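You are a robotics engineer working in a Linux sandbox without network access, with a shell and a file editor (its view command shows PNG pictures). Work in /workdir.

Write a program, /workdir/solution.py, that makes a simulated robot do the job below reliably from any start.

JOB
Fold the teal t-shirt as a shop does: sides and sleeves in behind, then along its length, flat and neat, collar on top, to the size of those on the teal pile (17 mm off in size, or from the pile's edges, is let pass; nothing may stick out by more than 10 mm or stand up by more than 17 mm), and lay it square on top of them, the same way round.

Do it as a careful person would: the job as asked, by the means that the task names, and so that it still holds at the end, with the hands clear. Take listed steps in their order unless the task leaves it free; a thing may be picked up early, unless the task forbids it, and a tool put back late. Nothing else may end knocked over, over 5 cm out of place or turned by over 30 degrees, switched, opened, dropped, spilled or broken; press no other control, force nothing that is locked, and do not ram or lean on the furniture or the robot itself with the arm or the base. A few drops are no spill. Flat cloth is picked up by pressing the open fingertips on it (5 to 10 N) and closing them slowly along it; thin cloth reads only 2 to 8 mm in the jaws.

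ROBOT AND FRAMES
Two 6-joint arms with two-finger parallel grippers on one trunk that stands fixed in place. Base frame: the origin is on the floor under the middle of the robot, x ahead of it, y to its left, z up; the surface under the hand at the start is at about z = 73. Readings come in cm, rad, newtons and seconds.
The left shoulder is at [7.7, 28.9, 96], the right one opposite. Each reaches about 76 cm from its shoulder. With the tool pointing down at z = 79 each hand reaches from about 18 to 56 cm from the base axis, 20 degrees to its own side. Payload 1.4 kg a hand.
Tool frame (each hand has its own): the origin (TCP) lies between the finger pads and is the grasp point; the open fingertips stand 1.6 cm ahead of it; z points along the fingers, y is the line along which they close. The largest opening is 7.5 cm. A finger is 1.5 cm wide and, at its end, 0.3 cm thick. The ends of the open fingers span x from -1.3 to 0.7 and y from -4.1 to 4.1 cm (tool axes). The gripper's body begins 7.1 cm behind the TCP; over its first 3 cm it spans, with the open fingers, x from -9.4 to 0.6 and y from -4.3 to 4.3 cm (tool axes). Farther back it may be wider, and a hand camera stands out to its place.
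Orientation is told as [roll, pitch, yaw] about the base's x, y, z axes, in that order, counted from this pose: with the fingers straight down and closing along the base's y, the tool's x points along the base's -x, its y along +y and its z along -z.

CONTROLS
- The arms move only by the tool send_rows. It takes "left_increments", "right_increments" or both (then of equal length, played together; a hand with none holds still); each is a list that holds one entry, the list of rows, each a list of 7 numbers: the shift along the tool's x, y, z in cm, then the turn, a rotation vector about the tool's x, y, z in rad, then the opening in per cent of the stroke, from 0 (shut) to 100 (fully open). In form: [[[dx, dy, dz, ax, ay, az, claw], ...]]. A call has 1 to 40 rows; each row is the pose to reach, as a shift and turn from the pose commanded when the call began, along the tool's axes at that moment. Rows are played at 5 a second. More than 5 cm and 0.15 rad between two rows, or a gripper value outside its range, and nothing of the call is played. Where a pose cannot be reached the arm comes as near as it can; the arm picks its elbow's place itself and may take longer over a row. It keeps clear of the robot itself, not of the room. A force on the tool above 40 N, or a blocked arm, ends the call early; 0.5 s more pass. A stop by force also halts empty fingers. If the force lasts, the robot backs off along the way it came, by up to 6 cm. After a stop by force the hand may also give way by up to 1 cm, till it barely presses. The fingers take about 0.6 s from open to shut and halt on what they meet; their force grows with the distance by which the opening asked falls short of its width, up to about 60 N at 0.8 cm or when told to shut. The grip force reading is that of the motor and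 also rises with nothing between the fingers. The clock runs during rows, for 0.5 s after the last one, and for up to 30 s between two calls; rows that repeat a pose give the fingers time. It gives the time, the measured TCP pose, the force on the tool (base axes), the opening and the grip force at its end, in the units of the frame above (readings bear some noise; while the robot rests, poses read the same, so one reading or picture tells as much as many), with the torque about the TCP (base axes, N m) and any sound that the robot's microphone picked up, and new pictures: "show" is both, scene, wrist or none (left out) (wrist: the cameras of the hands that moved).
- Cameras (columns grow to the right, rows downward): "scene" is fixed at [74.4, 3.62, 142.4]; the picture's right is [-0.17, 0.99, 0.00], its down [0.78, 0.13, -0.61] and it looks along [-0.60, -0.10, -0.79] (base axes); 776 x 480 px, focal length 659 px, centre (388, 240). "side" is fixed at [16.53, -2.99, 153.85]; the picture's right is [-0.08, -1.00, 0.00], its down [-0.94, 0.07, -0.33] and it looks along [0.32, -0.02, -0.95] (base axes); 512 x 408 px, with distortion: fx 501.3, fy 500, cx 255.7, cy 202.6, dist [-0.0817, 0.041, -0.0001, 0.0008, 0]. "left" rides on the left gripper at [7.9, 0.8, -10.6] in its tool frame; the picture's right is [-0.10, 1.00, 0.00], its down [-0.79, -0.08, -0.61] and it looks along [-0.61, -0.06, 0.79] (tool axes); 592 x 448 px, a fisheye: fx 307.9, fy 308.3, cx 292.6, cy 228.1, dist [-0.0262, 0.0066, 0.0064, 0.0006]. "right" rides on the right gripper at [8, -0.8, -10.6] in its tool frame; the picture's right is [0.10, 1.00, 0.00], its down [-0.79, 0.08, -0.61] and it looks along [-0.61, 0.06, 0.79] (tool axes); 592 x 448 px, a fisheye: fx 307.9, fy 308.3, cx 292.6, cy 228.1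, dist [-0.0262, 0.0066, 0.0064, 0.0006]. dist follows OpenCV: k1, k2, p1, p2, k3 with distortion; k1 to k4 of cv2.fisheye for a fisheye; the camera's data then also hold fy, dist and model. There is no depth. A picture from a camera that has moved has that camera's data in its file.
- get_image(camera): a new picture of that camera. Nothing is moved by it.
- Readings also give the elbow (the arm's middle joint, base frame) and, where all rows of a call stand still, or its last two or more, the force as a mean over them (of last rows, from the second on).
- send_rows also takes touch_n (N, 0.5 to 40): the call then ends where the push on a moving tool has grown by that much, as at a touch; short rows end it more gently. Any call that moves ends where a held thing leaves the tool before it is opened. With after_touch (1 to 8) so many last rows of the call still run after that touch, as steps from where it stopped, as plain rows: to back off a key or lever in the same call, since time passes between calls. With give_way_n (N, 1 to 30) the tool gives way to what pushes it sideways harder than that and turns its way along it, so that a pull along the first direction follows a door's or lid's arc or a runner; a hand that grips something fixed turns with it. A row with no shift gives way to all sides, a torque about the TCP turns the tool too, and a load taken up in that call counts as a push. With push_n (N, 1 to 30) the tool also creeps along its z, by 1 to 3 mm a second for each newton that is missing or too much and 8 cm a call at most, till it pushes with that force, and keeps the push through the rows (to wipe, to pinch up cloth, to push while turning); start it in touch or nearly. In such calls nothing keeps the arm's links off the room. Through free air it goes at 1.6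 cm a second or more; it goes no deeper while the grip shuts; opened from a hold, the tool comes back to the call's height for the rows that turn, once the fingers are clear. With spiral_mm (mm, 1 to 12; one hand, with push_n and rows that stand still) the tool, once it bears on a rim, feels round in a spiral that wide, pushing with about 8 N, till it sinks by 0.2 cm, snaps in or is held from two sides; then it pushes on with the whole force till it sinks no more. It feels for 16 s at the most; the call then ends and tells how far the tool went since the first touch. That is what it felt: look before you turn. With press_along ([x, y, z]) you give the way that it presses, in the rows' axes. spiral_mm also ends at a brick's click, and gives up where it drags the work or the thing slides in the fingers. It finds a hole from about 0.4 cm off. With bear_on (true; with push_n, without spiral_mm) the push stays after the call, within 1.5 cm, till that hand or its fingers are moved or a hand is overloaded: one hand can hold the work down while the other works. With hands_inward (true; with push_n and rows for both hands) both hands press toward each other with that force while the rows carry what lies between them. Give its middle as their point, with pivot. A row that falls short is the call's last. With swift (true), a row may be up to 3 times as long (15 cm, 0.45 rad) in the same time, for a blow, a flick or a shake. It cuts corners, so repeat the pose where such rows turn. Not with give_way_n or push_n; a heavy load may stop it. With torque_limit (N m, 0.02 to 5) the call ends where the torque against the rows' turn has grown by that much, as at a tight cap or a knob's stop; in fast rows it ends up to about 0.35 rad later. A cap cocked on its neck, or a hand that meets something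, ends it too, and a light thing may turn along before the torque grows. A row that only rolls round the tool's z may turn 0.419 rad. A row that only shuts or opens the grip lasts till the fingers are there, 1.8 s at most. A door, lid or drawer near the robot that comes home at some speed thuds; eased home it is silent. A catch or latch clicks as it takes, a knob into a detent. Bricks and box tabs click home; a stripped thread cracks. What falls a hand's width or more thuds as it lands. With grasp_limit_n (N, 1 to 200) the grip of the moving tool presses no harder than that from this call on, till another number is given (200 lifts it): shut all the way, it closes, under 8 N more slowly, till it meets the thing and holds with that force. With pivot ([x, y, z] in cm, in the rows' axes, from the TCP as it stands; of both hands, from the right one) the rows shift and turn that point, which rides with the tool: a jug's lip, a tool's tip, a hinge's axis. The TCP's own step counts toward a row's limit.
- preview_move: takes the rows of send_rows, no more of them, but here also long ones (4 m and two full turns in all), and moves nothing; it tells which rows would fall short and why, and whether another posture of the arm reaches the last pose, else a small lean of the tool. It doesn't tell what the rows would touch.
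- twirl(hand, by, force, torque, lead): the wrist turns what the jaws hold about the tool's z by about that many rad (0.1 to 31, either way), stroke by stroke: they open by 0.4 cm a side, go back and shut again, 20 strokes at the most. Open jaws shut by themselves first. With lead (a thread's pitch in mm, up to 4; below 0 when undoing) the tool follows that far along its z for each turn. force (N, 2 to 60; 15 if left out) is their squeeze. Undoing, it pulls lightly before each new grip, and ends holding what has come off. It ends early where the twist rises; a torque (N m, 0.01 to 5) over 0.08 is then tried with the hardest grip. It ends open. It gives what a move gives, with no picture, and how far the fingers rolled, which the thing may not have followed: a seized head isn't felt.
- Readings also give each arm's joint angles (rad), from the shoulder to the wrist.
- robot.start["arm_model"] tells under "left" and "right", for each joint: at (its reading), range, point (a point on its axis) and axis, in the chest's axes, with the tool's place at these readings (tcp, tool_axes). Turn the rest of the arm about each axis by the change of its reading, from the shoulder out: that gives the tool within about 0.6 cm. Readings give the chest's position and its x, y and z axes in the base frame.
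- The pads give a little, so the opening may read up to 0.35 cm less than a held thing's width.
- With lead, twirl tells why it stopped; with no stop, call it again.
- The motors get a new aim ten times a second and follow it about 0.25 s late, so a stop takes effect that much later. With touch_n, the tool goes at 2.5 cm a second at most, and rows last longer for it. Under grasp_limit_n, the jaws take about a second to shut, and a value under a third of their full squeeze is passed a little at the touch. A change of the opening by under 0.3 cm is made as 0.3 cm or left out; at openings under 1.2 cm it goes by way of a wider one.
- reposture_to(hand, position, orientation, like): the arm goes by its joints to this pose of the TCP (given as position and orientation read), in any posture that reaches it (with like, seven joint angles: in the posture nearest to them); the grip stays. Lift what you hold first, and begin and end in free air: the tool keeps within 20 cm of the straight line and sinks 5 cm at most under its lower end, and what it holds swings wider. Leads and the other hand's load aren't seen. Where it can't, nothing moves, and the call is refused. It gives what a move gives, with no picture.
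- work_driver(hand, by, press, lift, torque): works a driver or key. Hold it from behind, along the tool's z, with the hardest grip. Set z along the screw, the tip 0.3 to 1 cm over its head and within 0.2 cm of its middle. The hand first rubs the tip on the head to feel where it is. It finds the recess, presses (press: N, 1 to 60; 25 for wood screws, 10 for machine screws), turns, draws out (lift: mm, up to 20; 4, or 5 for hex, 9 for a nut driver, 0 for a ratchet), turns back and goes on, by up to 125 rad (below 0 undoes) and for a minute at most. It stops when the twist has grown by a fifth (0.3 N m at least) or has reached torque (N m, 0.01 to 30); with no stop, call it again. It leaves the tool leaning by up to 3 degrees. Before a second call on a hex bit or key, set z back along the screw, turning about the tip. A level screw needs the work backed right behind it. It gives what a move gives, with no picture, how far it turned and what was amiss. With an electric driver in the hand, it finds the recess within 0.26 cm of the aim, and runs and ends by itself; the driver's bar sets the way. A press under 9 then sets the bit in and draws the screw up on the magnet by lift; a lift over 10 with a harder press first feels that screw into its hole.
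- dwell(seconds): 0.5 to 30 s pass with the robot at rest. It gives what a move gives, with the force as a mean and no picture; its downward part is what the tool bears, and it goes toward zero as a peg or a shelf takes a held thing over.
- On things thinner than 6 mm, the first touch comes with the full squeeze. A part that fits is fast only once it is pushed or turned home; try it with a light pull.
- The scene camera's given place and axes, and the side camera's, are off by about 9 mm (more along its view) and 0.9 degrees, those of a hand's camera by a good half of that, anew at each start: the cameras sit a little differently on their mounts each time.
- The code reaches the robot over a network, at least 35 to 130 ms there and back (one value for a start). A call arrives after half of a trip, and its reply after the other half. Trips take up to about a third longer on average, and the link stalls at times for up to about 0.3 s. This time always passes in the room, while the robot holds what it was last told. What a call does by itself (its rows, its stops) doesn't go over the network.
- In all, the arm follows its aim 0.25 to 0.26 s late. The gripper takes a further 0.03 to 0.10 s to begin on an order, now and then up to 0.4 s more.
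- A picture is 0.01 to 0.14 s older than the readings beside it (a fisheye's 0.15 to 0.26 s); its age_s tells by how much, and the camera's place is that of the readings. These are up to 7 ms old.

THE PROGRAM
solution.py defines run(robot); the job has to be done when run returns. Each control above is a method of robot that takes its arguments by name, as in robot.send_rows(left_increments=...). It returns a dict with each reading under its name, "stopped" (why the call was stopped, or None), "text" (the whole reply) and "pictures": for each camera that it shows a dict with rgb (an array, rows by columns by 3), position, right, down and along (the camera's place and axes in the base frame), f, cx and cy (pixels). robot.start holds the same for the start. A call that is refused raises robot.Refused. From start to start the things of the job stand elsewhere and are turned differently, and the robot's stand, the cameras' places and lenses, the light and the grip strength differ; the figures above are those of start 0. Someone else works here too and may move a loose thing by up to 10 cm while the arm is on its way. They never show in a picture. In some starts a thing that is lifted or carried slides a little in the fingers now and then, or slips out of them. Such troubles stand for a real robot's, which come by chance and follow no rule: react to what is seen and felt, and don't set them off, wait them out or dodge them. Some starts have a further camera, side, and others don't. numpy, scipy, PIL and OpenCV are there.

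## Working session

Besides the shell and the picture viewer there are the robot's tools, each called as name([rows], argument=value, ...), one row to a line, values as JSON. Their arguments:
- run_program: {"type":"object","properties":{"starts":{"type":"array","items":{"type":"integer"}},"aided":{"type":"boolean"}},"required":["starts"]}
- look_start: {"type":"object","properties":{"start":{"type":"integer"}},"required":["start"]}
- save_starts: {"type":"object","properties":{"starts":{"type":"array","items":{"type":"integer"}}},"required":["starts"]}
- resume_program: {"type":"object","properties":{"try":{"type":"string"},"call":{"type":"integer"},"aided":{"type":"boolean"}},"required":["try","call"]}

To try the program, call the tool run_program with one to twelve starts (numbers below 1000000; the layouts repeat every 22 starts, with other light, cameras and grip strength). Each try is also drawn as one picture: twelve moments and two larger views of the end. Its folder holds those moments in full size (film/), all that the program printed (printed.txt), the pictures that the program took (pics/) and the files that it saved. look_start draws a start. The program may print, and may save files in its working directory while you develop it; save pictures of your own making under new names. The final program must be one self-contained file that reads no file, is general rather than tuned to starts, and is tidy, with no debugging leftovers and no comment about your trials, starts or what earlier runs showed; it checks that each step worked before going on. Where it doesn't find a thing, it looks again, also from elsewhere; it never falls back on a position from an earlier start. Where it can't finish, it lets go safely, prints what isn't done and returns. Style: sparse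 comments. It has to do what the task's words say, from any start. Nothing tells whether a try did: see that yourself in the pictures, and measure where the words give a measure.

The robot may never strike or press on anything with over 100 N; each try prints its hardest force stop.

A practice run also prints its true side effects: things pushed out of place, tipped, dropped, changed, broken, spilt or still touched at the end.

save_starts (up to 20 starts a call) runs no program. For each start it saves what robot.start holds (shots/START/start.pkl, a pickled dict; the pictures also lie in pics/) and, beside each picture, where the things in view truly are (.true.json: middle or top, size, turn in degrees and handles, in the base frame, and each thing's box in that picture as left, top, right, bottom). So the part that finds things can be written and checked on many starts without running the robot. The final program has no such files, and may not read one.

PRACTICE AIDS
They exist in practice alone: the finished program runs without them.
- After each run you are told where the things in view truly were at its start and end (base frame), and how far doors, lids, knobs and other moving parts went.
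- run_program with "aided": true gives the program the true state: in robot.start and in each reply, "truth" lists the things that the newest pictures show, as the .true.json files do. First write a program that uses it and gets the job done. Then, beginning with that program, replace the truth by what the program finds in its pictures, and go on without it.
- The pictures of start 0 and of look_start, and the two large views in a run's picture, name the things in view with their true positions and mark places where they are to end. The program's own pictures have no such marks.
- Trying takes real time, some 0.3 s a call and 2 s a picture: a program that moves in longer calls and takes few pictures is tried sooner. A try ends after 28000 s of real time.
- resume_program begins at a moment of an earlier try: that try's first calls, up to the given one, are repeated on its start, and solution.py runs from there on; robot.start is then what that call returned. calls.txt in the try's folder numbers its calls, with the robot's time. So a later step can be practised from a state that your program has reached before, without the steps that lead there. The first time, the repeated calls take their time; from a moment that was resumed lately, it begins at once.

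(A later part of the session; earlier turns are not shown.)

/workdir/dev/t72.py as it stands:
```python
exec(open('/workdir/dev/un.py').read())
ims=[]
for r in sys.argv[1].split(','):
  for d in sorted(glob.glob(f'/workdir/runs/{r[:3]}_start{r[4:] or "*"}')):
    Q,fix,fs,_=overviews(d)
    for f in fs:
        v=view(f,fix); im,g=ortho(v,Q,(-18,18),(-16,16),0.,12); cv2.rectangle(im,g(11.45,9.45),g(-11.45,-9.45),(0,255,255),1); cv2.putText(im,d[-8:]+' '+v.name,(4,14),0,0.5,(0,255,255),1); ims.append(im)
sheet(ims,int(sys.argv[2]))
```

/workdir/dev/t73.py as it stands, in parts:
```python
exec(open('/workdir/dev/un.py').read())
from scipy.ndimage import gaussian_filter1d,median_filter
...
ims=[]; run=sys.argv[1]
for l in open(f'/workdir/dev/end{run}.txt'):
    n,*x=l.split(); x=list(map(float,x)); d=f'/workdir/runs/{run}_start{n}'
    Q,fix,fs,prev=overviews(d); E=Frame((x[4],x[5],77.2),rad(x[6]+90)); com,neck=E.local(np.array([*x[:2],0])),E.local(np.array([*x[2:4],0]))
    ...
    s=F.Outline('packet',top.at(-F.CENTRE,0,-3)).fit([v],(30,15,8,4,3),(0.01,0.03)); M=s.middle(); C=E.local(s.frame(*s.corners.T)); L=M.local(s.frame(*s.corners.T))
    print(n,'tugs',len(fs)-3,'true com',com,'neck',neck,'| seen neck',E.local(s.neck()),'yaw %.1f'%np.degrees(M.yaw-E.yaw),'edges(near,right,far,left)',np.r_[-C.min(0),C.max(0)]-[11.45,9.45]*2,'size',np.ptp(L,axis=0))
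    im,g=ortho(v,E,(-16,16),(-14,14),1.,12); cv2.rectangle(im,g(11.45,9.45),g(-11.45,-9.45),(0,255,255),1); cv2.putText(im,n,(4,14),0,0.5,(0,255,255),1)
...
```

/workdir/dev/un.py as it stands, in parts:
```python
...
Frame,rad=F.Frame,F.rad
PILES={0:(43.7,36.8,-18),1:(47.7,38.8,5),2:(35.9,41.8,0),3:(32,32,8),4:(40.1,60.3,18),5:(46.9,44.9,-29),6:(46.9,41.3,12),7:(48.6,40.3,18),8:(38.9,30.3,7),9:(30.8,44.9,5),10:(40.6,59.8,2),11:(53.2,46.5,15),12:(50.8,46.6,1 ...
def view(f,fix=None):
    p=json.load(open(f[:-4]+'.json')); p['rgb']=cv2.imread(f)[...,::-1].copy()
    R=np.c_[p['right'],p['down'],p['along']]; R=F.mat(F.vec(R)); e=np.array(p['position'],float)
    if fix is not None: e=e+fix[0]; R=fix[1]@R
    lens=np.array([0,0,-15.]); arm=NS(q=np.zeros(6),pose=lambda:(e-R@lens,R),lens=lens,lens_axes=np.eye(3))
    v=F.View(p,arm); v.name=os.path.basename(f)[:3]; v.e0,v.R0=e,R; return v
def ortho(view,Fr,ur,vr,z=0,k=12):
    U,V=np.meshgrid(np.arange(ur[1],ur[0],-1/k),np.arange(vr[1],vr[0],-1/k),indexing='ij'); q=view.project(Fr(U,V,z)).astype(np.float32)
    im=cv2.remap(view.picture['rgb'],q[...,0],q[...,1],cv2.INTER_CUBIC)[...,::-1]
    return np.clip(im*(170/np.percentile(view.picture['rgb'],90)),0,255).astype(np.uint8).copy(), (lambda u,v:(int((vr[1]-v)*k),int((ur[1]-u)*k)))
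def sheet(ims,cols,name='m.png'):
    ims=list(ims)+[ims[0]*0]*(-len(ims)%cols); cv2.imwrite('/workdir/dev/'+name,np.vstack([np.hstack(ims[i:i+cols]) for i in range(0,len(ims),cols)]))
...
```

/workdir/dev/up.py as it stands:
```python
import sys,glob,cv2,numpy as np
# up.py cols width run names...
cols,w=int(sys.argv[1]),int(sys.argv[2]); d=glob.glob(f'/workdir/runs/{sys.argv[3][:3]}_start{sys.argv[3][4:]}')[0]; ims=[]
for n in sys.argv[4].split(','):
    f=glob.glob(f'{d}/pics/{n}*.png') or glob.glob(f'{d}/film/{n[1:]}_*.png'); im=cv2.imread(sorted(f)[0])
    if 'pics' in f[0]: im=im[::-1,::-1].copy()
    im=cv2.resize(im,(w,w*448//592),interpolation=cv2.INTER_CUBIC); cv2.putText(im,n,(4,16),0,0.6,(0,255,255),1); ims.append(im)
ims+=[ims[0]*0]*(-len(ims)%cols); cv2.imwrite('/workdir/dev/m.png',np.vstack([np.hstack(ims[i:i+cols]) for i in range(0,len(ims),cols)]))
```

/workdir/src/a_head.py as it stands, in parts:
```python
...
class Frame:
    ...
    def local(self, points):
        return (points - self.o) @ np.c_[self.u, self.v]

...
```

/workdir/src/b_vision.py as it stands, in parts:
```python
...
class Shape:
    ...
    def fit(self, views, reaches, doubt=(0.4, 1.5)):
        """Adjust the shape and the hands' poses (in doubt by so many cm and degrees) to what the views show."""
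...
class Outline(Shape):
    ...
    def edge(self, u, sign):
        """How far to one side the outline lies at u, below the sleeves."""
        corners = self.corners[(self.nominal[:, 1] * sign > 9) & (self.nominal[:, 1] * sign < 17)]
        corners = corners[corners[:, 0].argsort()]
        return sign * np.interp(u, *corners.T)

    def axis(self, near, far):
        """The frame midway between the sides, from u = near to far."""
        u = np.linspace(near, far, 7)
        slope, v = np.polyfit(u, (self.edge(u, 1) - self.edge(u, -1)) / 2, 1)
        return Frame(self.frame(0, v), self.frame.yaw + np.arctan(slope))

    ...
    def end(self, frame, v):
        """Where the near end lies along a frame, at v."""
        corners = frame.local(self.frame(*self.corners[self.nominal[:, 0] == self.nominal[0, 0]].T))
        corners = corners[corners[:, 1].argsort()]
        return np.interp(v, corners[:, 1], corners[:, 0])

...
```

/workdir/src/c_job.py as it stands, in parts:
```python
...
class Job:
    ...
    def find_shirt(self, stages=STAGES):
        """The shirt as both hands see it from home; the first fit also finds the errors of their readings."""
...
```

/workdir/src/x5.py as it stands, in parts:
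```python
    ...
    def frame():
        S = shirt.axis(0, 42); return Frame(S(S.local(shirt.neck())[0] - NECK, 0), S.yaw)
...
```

View /workdir/dev/m.png

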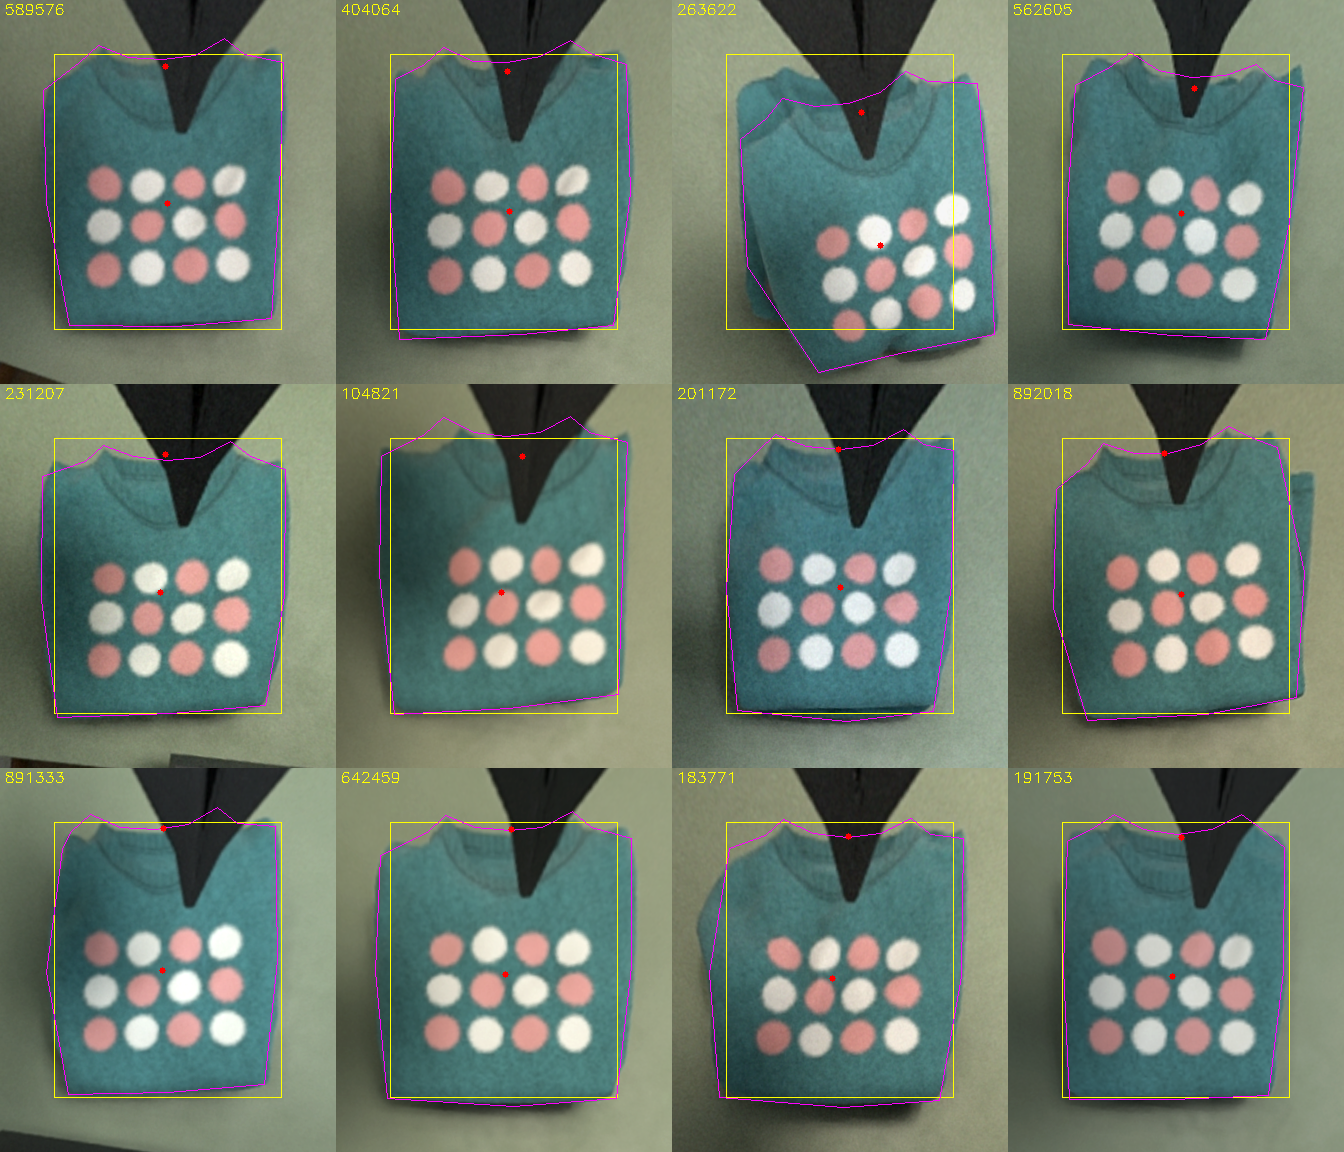

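```bash
cd /workdir; for s in 892018 183771 642459; do ls runs/053_start$s/pics | grep png | sed 's/.png//; s/_left/l/; s/_right/r/' | tr '\n' ' '; echo; done; python3 dev/t72.py 053_892018,053_642459,053_183771 5
```

```text
000l 000r 000_scene 000_side 001l 002l 002r 006l 006r 008l 008r 019l 019r 021l 021r 032l 032r 038l 038r 039l 039r 050l 050r 056l 056r 057l 067l 068l 069l 072l 073l 078l 080l 081l 083l 085l 096l 097l 107l 108l 123l 124l 125l 125r 
000l 000r 000_scene 000_side 001l 002l 002r 006l 006r 008l 008r 021l 021r 023l 023r 035l 035r 041l 041r 042l 042r 052l 052r 058l 058r 059l 068l 070l 071l 073l 075l 086l 087l 103l 104l 105l 105r 
000l 000r 000_scene 000_side 001l 002l 002r 006l 006r 008l 008r 020l 020r 021l 021r 033l 033r 039l 039r 040l 040r 050l 050r 056l 056r 057l 067l 068l 069l 072l 073l 084l 086l 095l 096l 106l 107l 122l 123l 125l 125r 
```

View /workdir/dev/m.png

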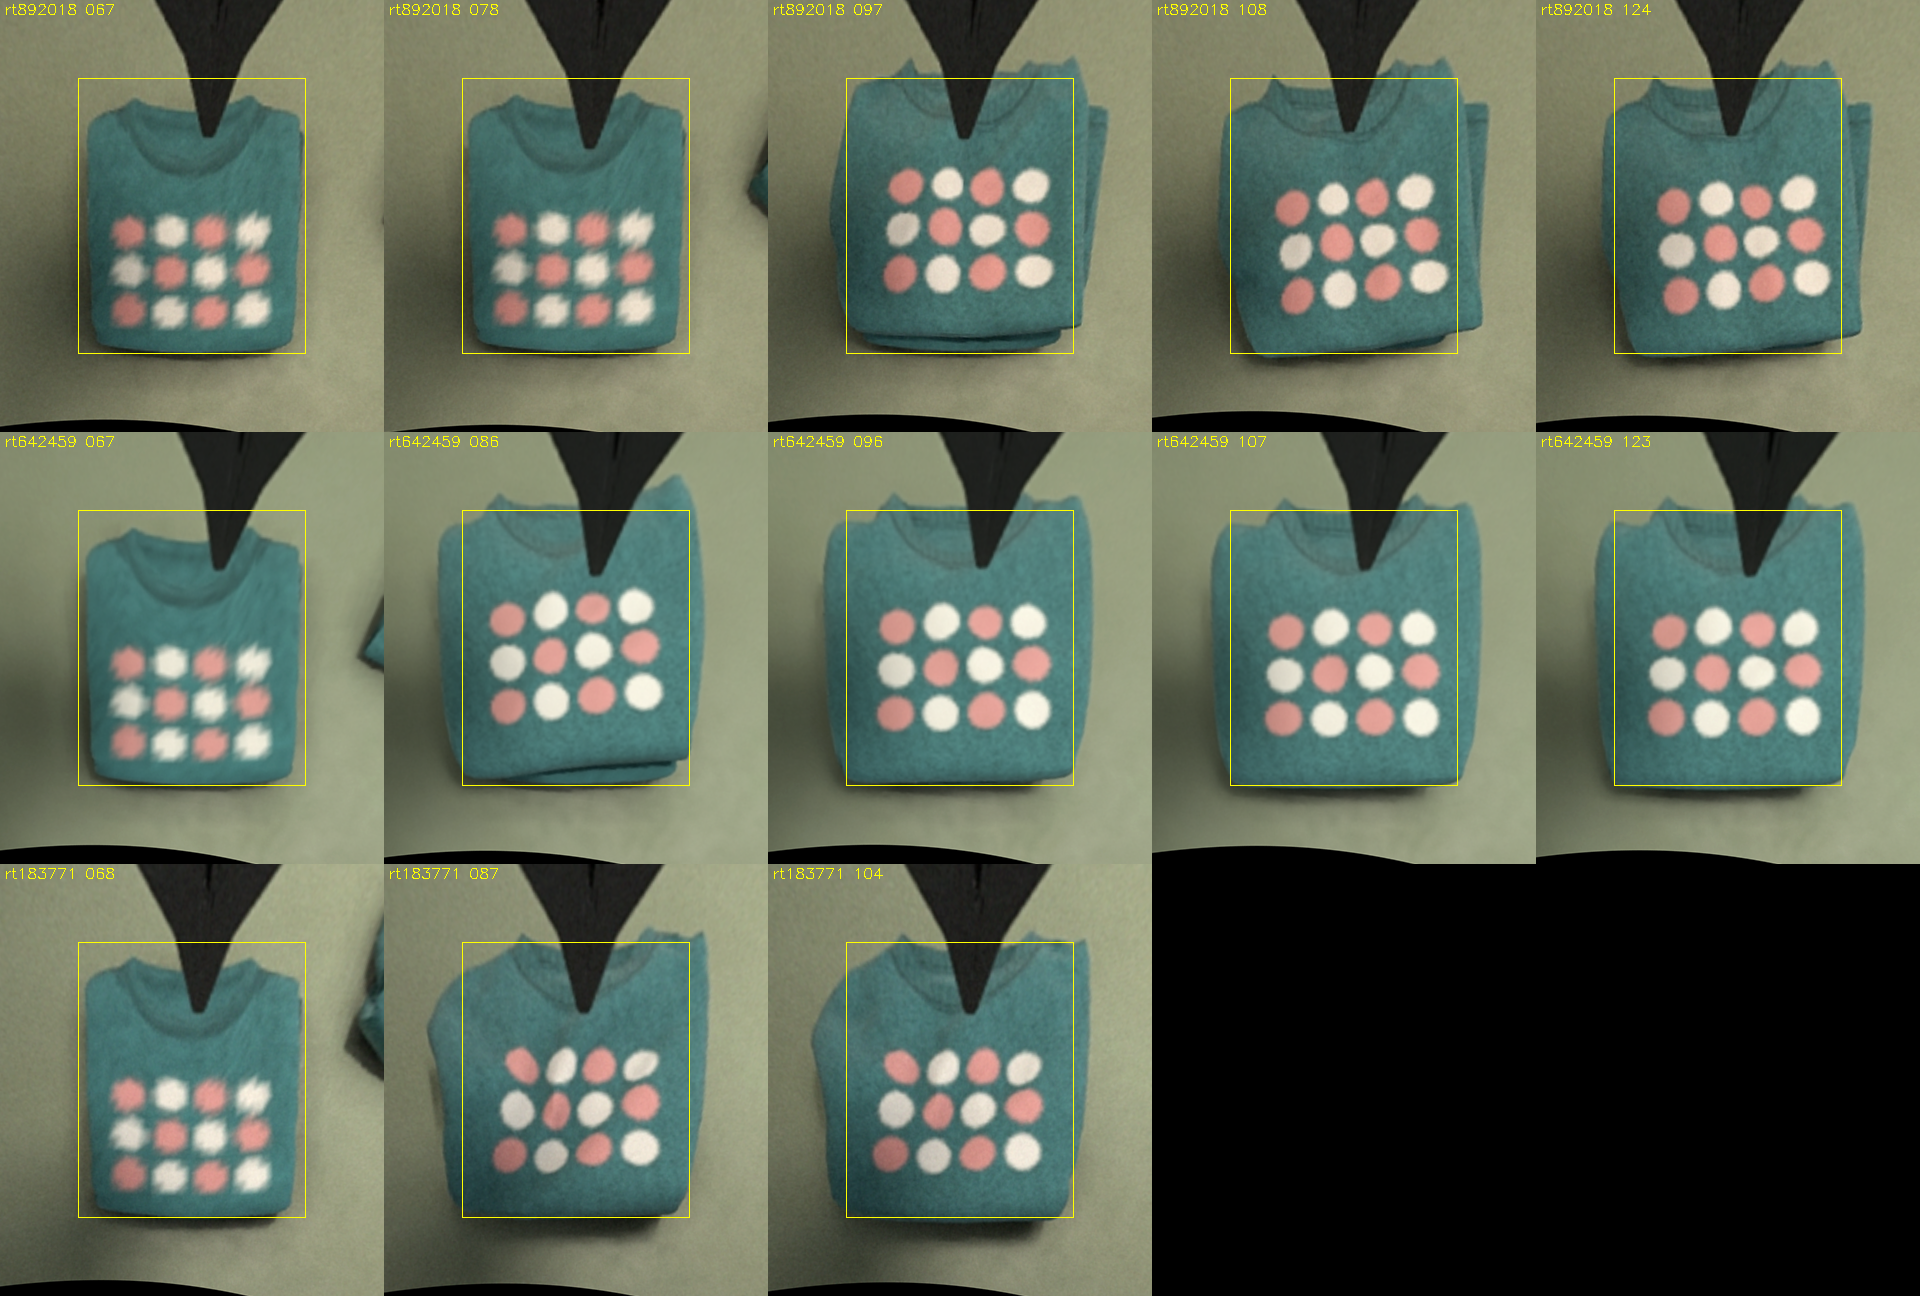

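```bash
cd /workdir && python3 dev/up.py 4 480 053_892018 032_left,038_left,050_left,056_left,056_right,072,073,083 && cp dev/m.png dev/m1.png && python3 dev/up.py 4 480 053_183771 021_left,035_left,035_right,041_left,052_left,058_left,058_right,073 && python3 -c "
import cv2,numpy as np; cv2.imwrite('/workdir/dev/m.png',np.vstack([cv2.imread('/workdir/dev/m1.png'),cv2.imread('/workdir/dev/m.png')]))"
```

```text
(no output)
```

View /workdir/dev/m.png

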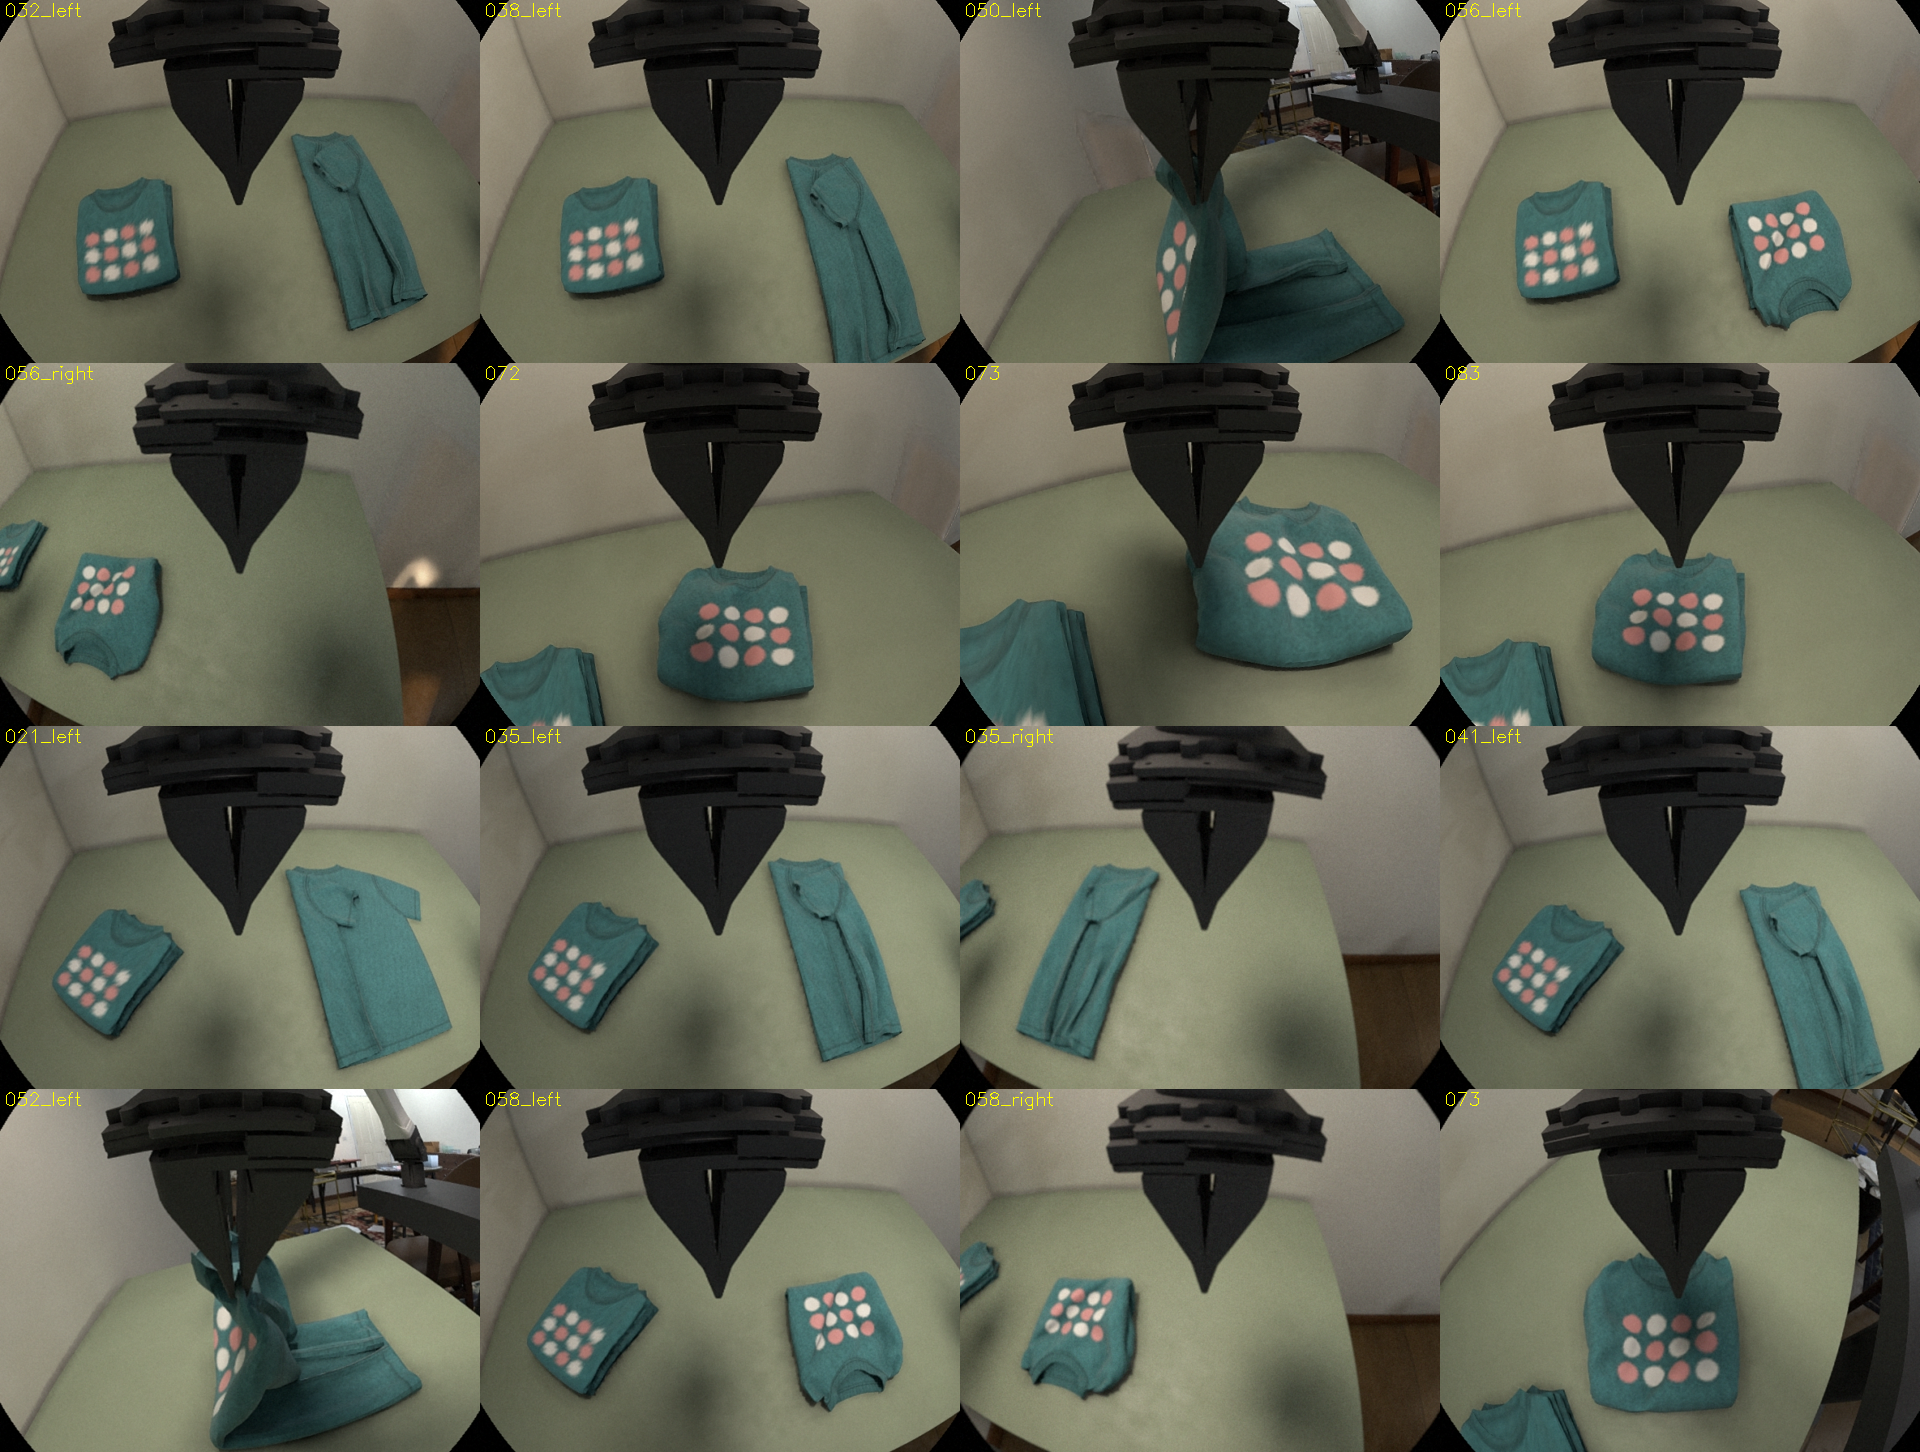

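```bash
cd /workdir && cat > dev/t74.py <<'E'
exec(open('/workdir/dev/un.py').read())
ims=[]; run=sys.argv[1]; P0=None
for l in open(f'/workdir/dev/end{run}.txt'):
    n=l.split()[0]; d=f'/workdir/runs/{run}_start{n}'; x,y,a=PILES[int(n)%22]; Q=Frame((x,y,77.2),rad(a))
    pairs=[f for f in sorted(glob.glob(d+'/pics/*_right.png'))]; row=[]
    for i,st in ((-5,'strip'),(-2,'packet')):
        vs=[view(pairs[i].replace('right','left')),view(pairs[i])]
        s=F.find_shirt(vs,Q,[st]); s.fit(vs,(40,30,15,8,4,3),(0.6,3.))
        A=s.axis(0,42) if st=='strip' else s.axis(22,42)
        for v in (vs if st=='packet' else vs[1:]):
            im,g=ortho(v,A,(18,48),(-14,14),1.,8); cv2.putText(im,n+' '+v.name,(4,14),0,0.45,(0,255,255),1); cv2.rectangle(im,g(45,9.45),g(22.1,-9.45),(0,255,255),1); row.append(im)
    ims+=row
sheet(ims,9)
E
python3 dev/t74.py 053
```

```text
(no output)
```

View /workdir/dev/m.png

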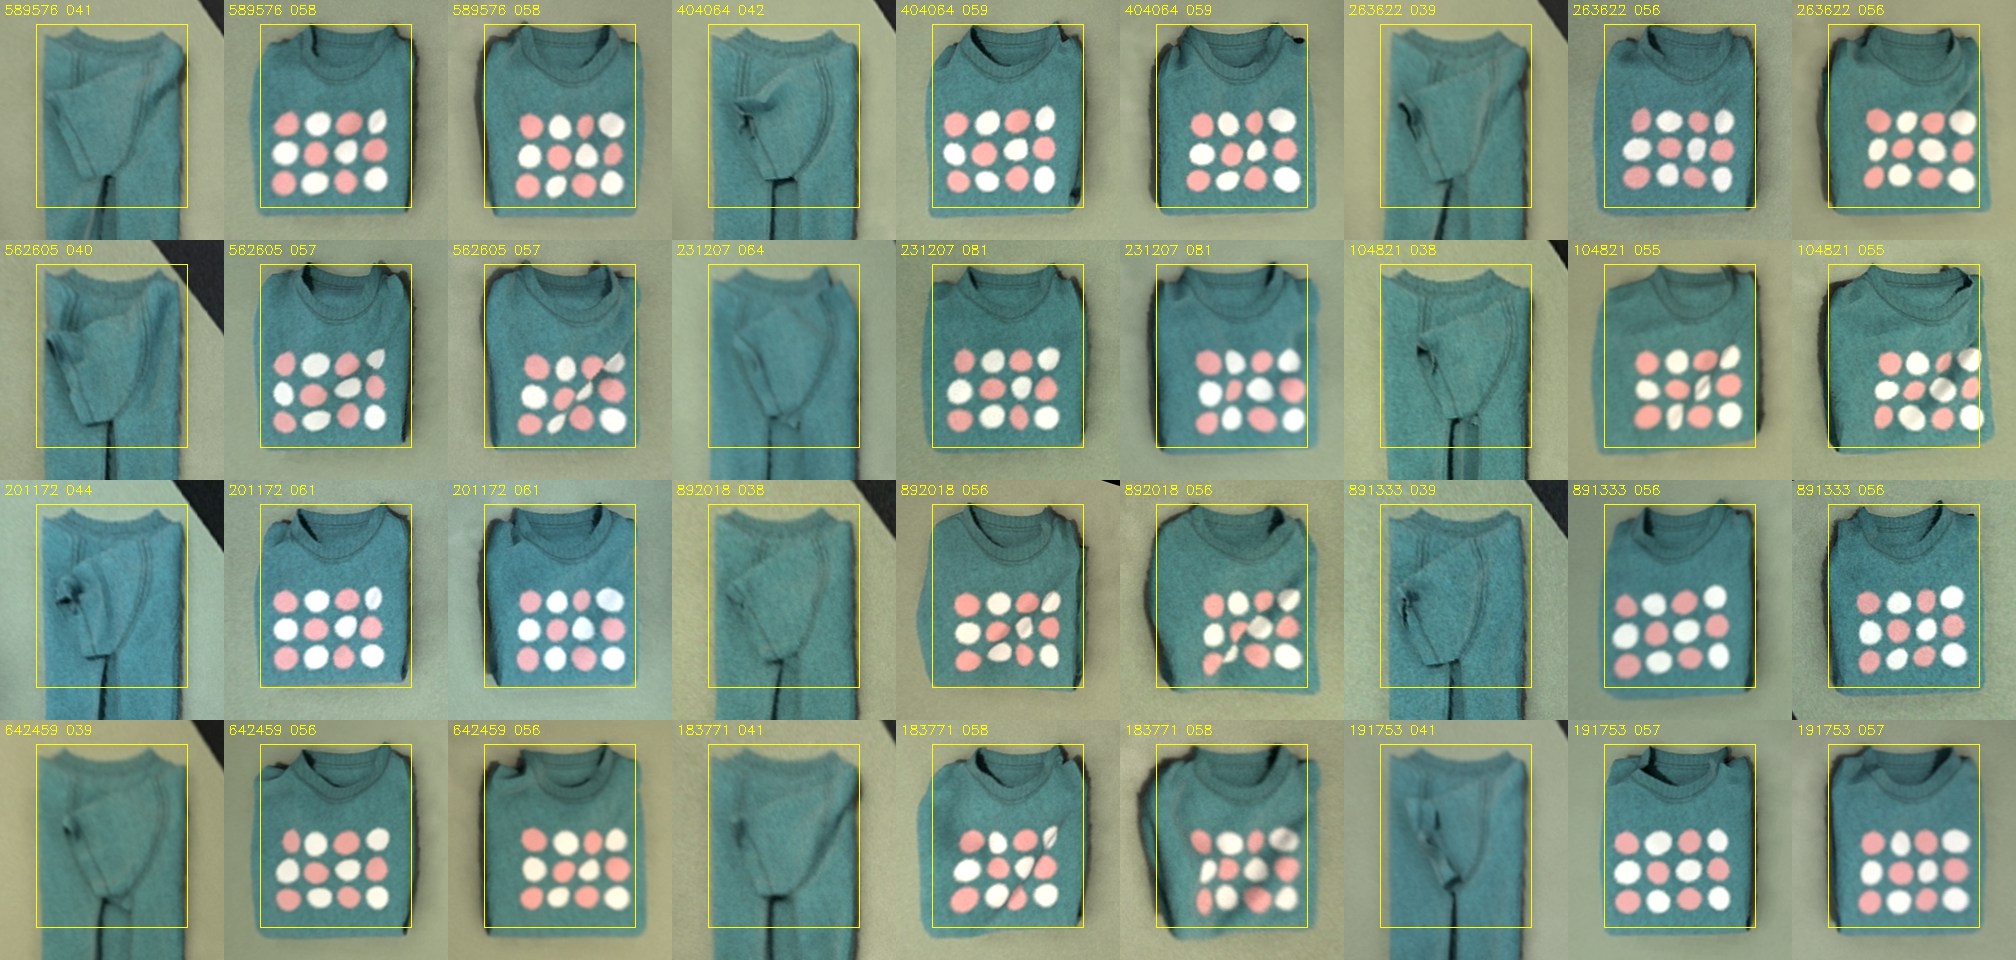

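```bash
cd /workdir && cat > dev/t75.py <<'E'
exec(open('/workdir/dev/un.py').read())
ims=[]; run=sys.argv[1]
for l in open(f'/workdir/dev/end{run}.txt'):
    n=l.split()[0]; d=f'/workdir/runs/{run}_start{n}'; x,y,a=PILES[int(n)%22]; Q=Frame((x,y,77.2),rad(a))
    pairs=[f for f in sorted(glob.glob(d+'/pics/*_right.png'))]; V=lambda i,fx=(None,None):[view(pairs[i].replace('right','left'),fx[0]),view(pairs[i],fx[1])]
    fixof=lambda v:(v.eye-v.e0,v.R@v.R0.T)
    v0=V(1); s=F.find_shirt(v0,Q,['flat']); s.fit(v0,(40,30,15,8,4,3),(0.4,3.)); fx=[fixof(v) for v in v0]
    vs=V(-5,fx); s=F.find_shirt(vs,Q,['strip']); s.fit(vs,(40,30,15,8,4,3),(0.2,0.7)); c=V(-4); s.fit(vs+c,(50,30,15,8,4,3),(0.6,2.5)); S=s.axis(0,42)
    w=[round(float(s.edge(u,1)+s.edge(u,-1)),1) for u in (0,10.5,21,32,42.5)]
    m=V(-3,[fixof(v) for v in c]); hem=32.5-S.o[0]
    s.frame=Frame(s.frame.o+(hem-s.end(S,0))*S.u,s.frame.yaw); s.used=(s.mix@s.nominal)[:,0]<15; s.fit(m,(40,25,12,6,3),(0.3,1.2)); lo=s.axis(0,15)
    print(n,'S',S.o[:2],'yaw %.1f'%np.degrees(S.yaw),w,'off',S.local(lo(s.end(lo,0),0))-[hem,0],'lower yaw %.1f'%np.degrees(lo.yaw-S.yaw),[round(v.agreement,2) for v in m])
    for v in m:
        im=v.picture['rgb'][::-1,::-1,::-1][130:,130:470].copy(); im=cv2.resize(im,None,fx=0.9,fy=0.9); cv2.putText(im,n,(4,14),0,0.45,(0,255,255),1); ims.append(im)
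sheet(ims,6)
E
python3 dev/t75.py 053
```

```text
589576 S [18.6  0.5] yaw 0.0 [15.2, 15.6, 16.5, 16.6, 16.8] off [ 2.1 -2. ] lower yaw 2.0 [np.float64(0.82), np.float64(0.83)]
404064 S [18.9 -0.3] yaw 2.9 [16.7, 16.9, 17.1, 17.4, 17.9] off [ 2.2 -2.5] lower yaw 1.2 [np.float64(0.81), np.float64(0.77)]
263622 S [18.6  0. ] yaw 0.3 [16.2, 16.9, 17.0, 16.6, 16.2] off [ 2.2 -2.4] lower yaw 0.6 [np.float64(0.8), np.float64(0.8)]
562605 S [18.7 -2.9] yaw 1.2 [15.1, 15.7, 16.2, 16.4, 16.0] off [ 1.9 -1.2] lower yaw 1.4 [np.float64(0.89), np.float64(0.85)]
231207 S [18.6 -1. ] yaw 1.1 [17.1, 18.0, 17.7, 17.8, 17.9] off [1.9 0.8] lower yaw 0.7 [np.float64(0.84), np.float64(0.79)]
104821 S [18.7 -1.1] yaw 0.9 [14.6, 16.0, 17.0, 17.7, 18.6] off [2.3 0.2] lower yaw -2.0 [np.float64(0.87), np.float64(0.87)]
201172 S [18.4 -2.5] yaw 1.3 [15.1, 15.8, 16.5, 16.7, 17.3] off [2.  0.4] lower yaw 0.2 [np.float64(0.89), np.float64(0.86)]
892018 S [18.8 -1.4] yaw 1.9 [17.4, 17.3, 17.3, 16.8, 16.8] off [1.9 6.7] lower yaw -3.3 [np.float64(0.71), np.float64(0.87)]
891333 S [19.1 -0.7] yaw -1.4 [15.8, 16.4, 16.5, 16.5, 16.5] off [ 3.3 -2.8] lower yaw -1.3 [np.float64(0.81), np.float64(0.74)]
642459 S [18.9 -2.7] yaw 2.2 [16.1, 17.4, 17.6, 17.8, 18.2] off [2.5 1.2] lower yaw -2.3 [np.float64(0.85), np.float64(0.84)]
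183771 S [19.1 -1.1] yaw 2.3 [15.8, 16.4, 17.4, 17.6, 17.6] off [2.4 0.9] lower yaw -2.5 [np.float64(0.84), np.float64(0.8)]
191753 S [18.6 -1.3] yaw 2.8 [15.2, 15.6, 15.9, 16.3, 16.7] off [3.7 0.4] lower yaw 0.8 [np.float64(0.86), np.float64(0.8)]
```

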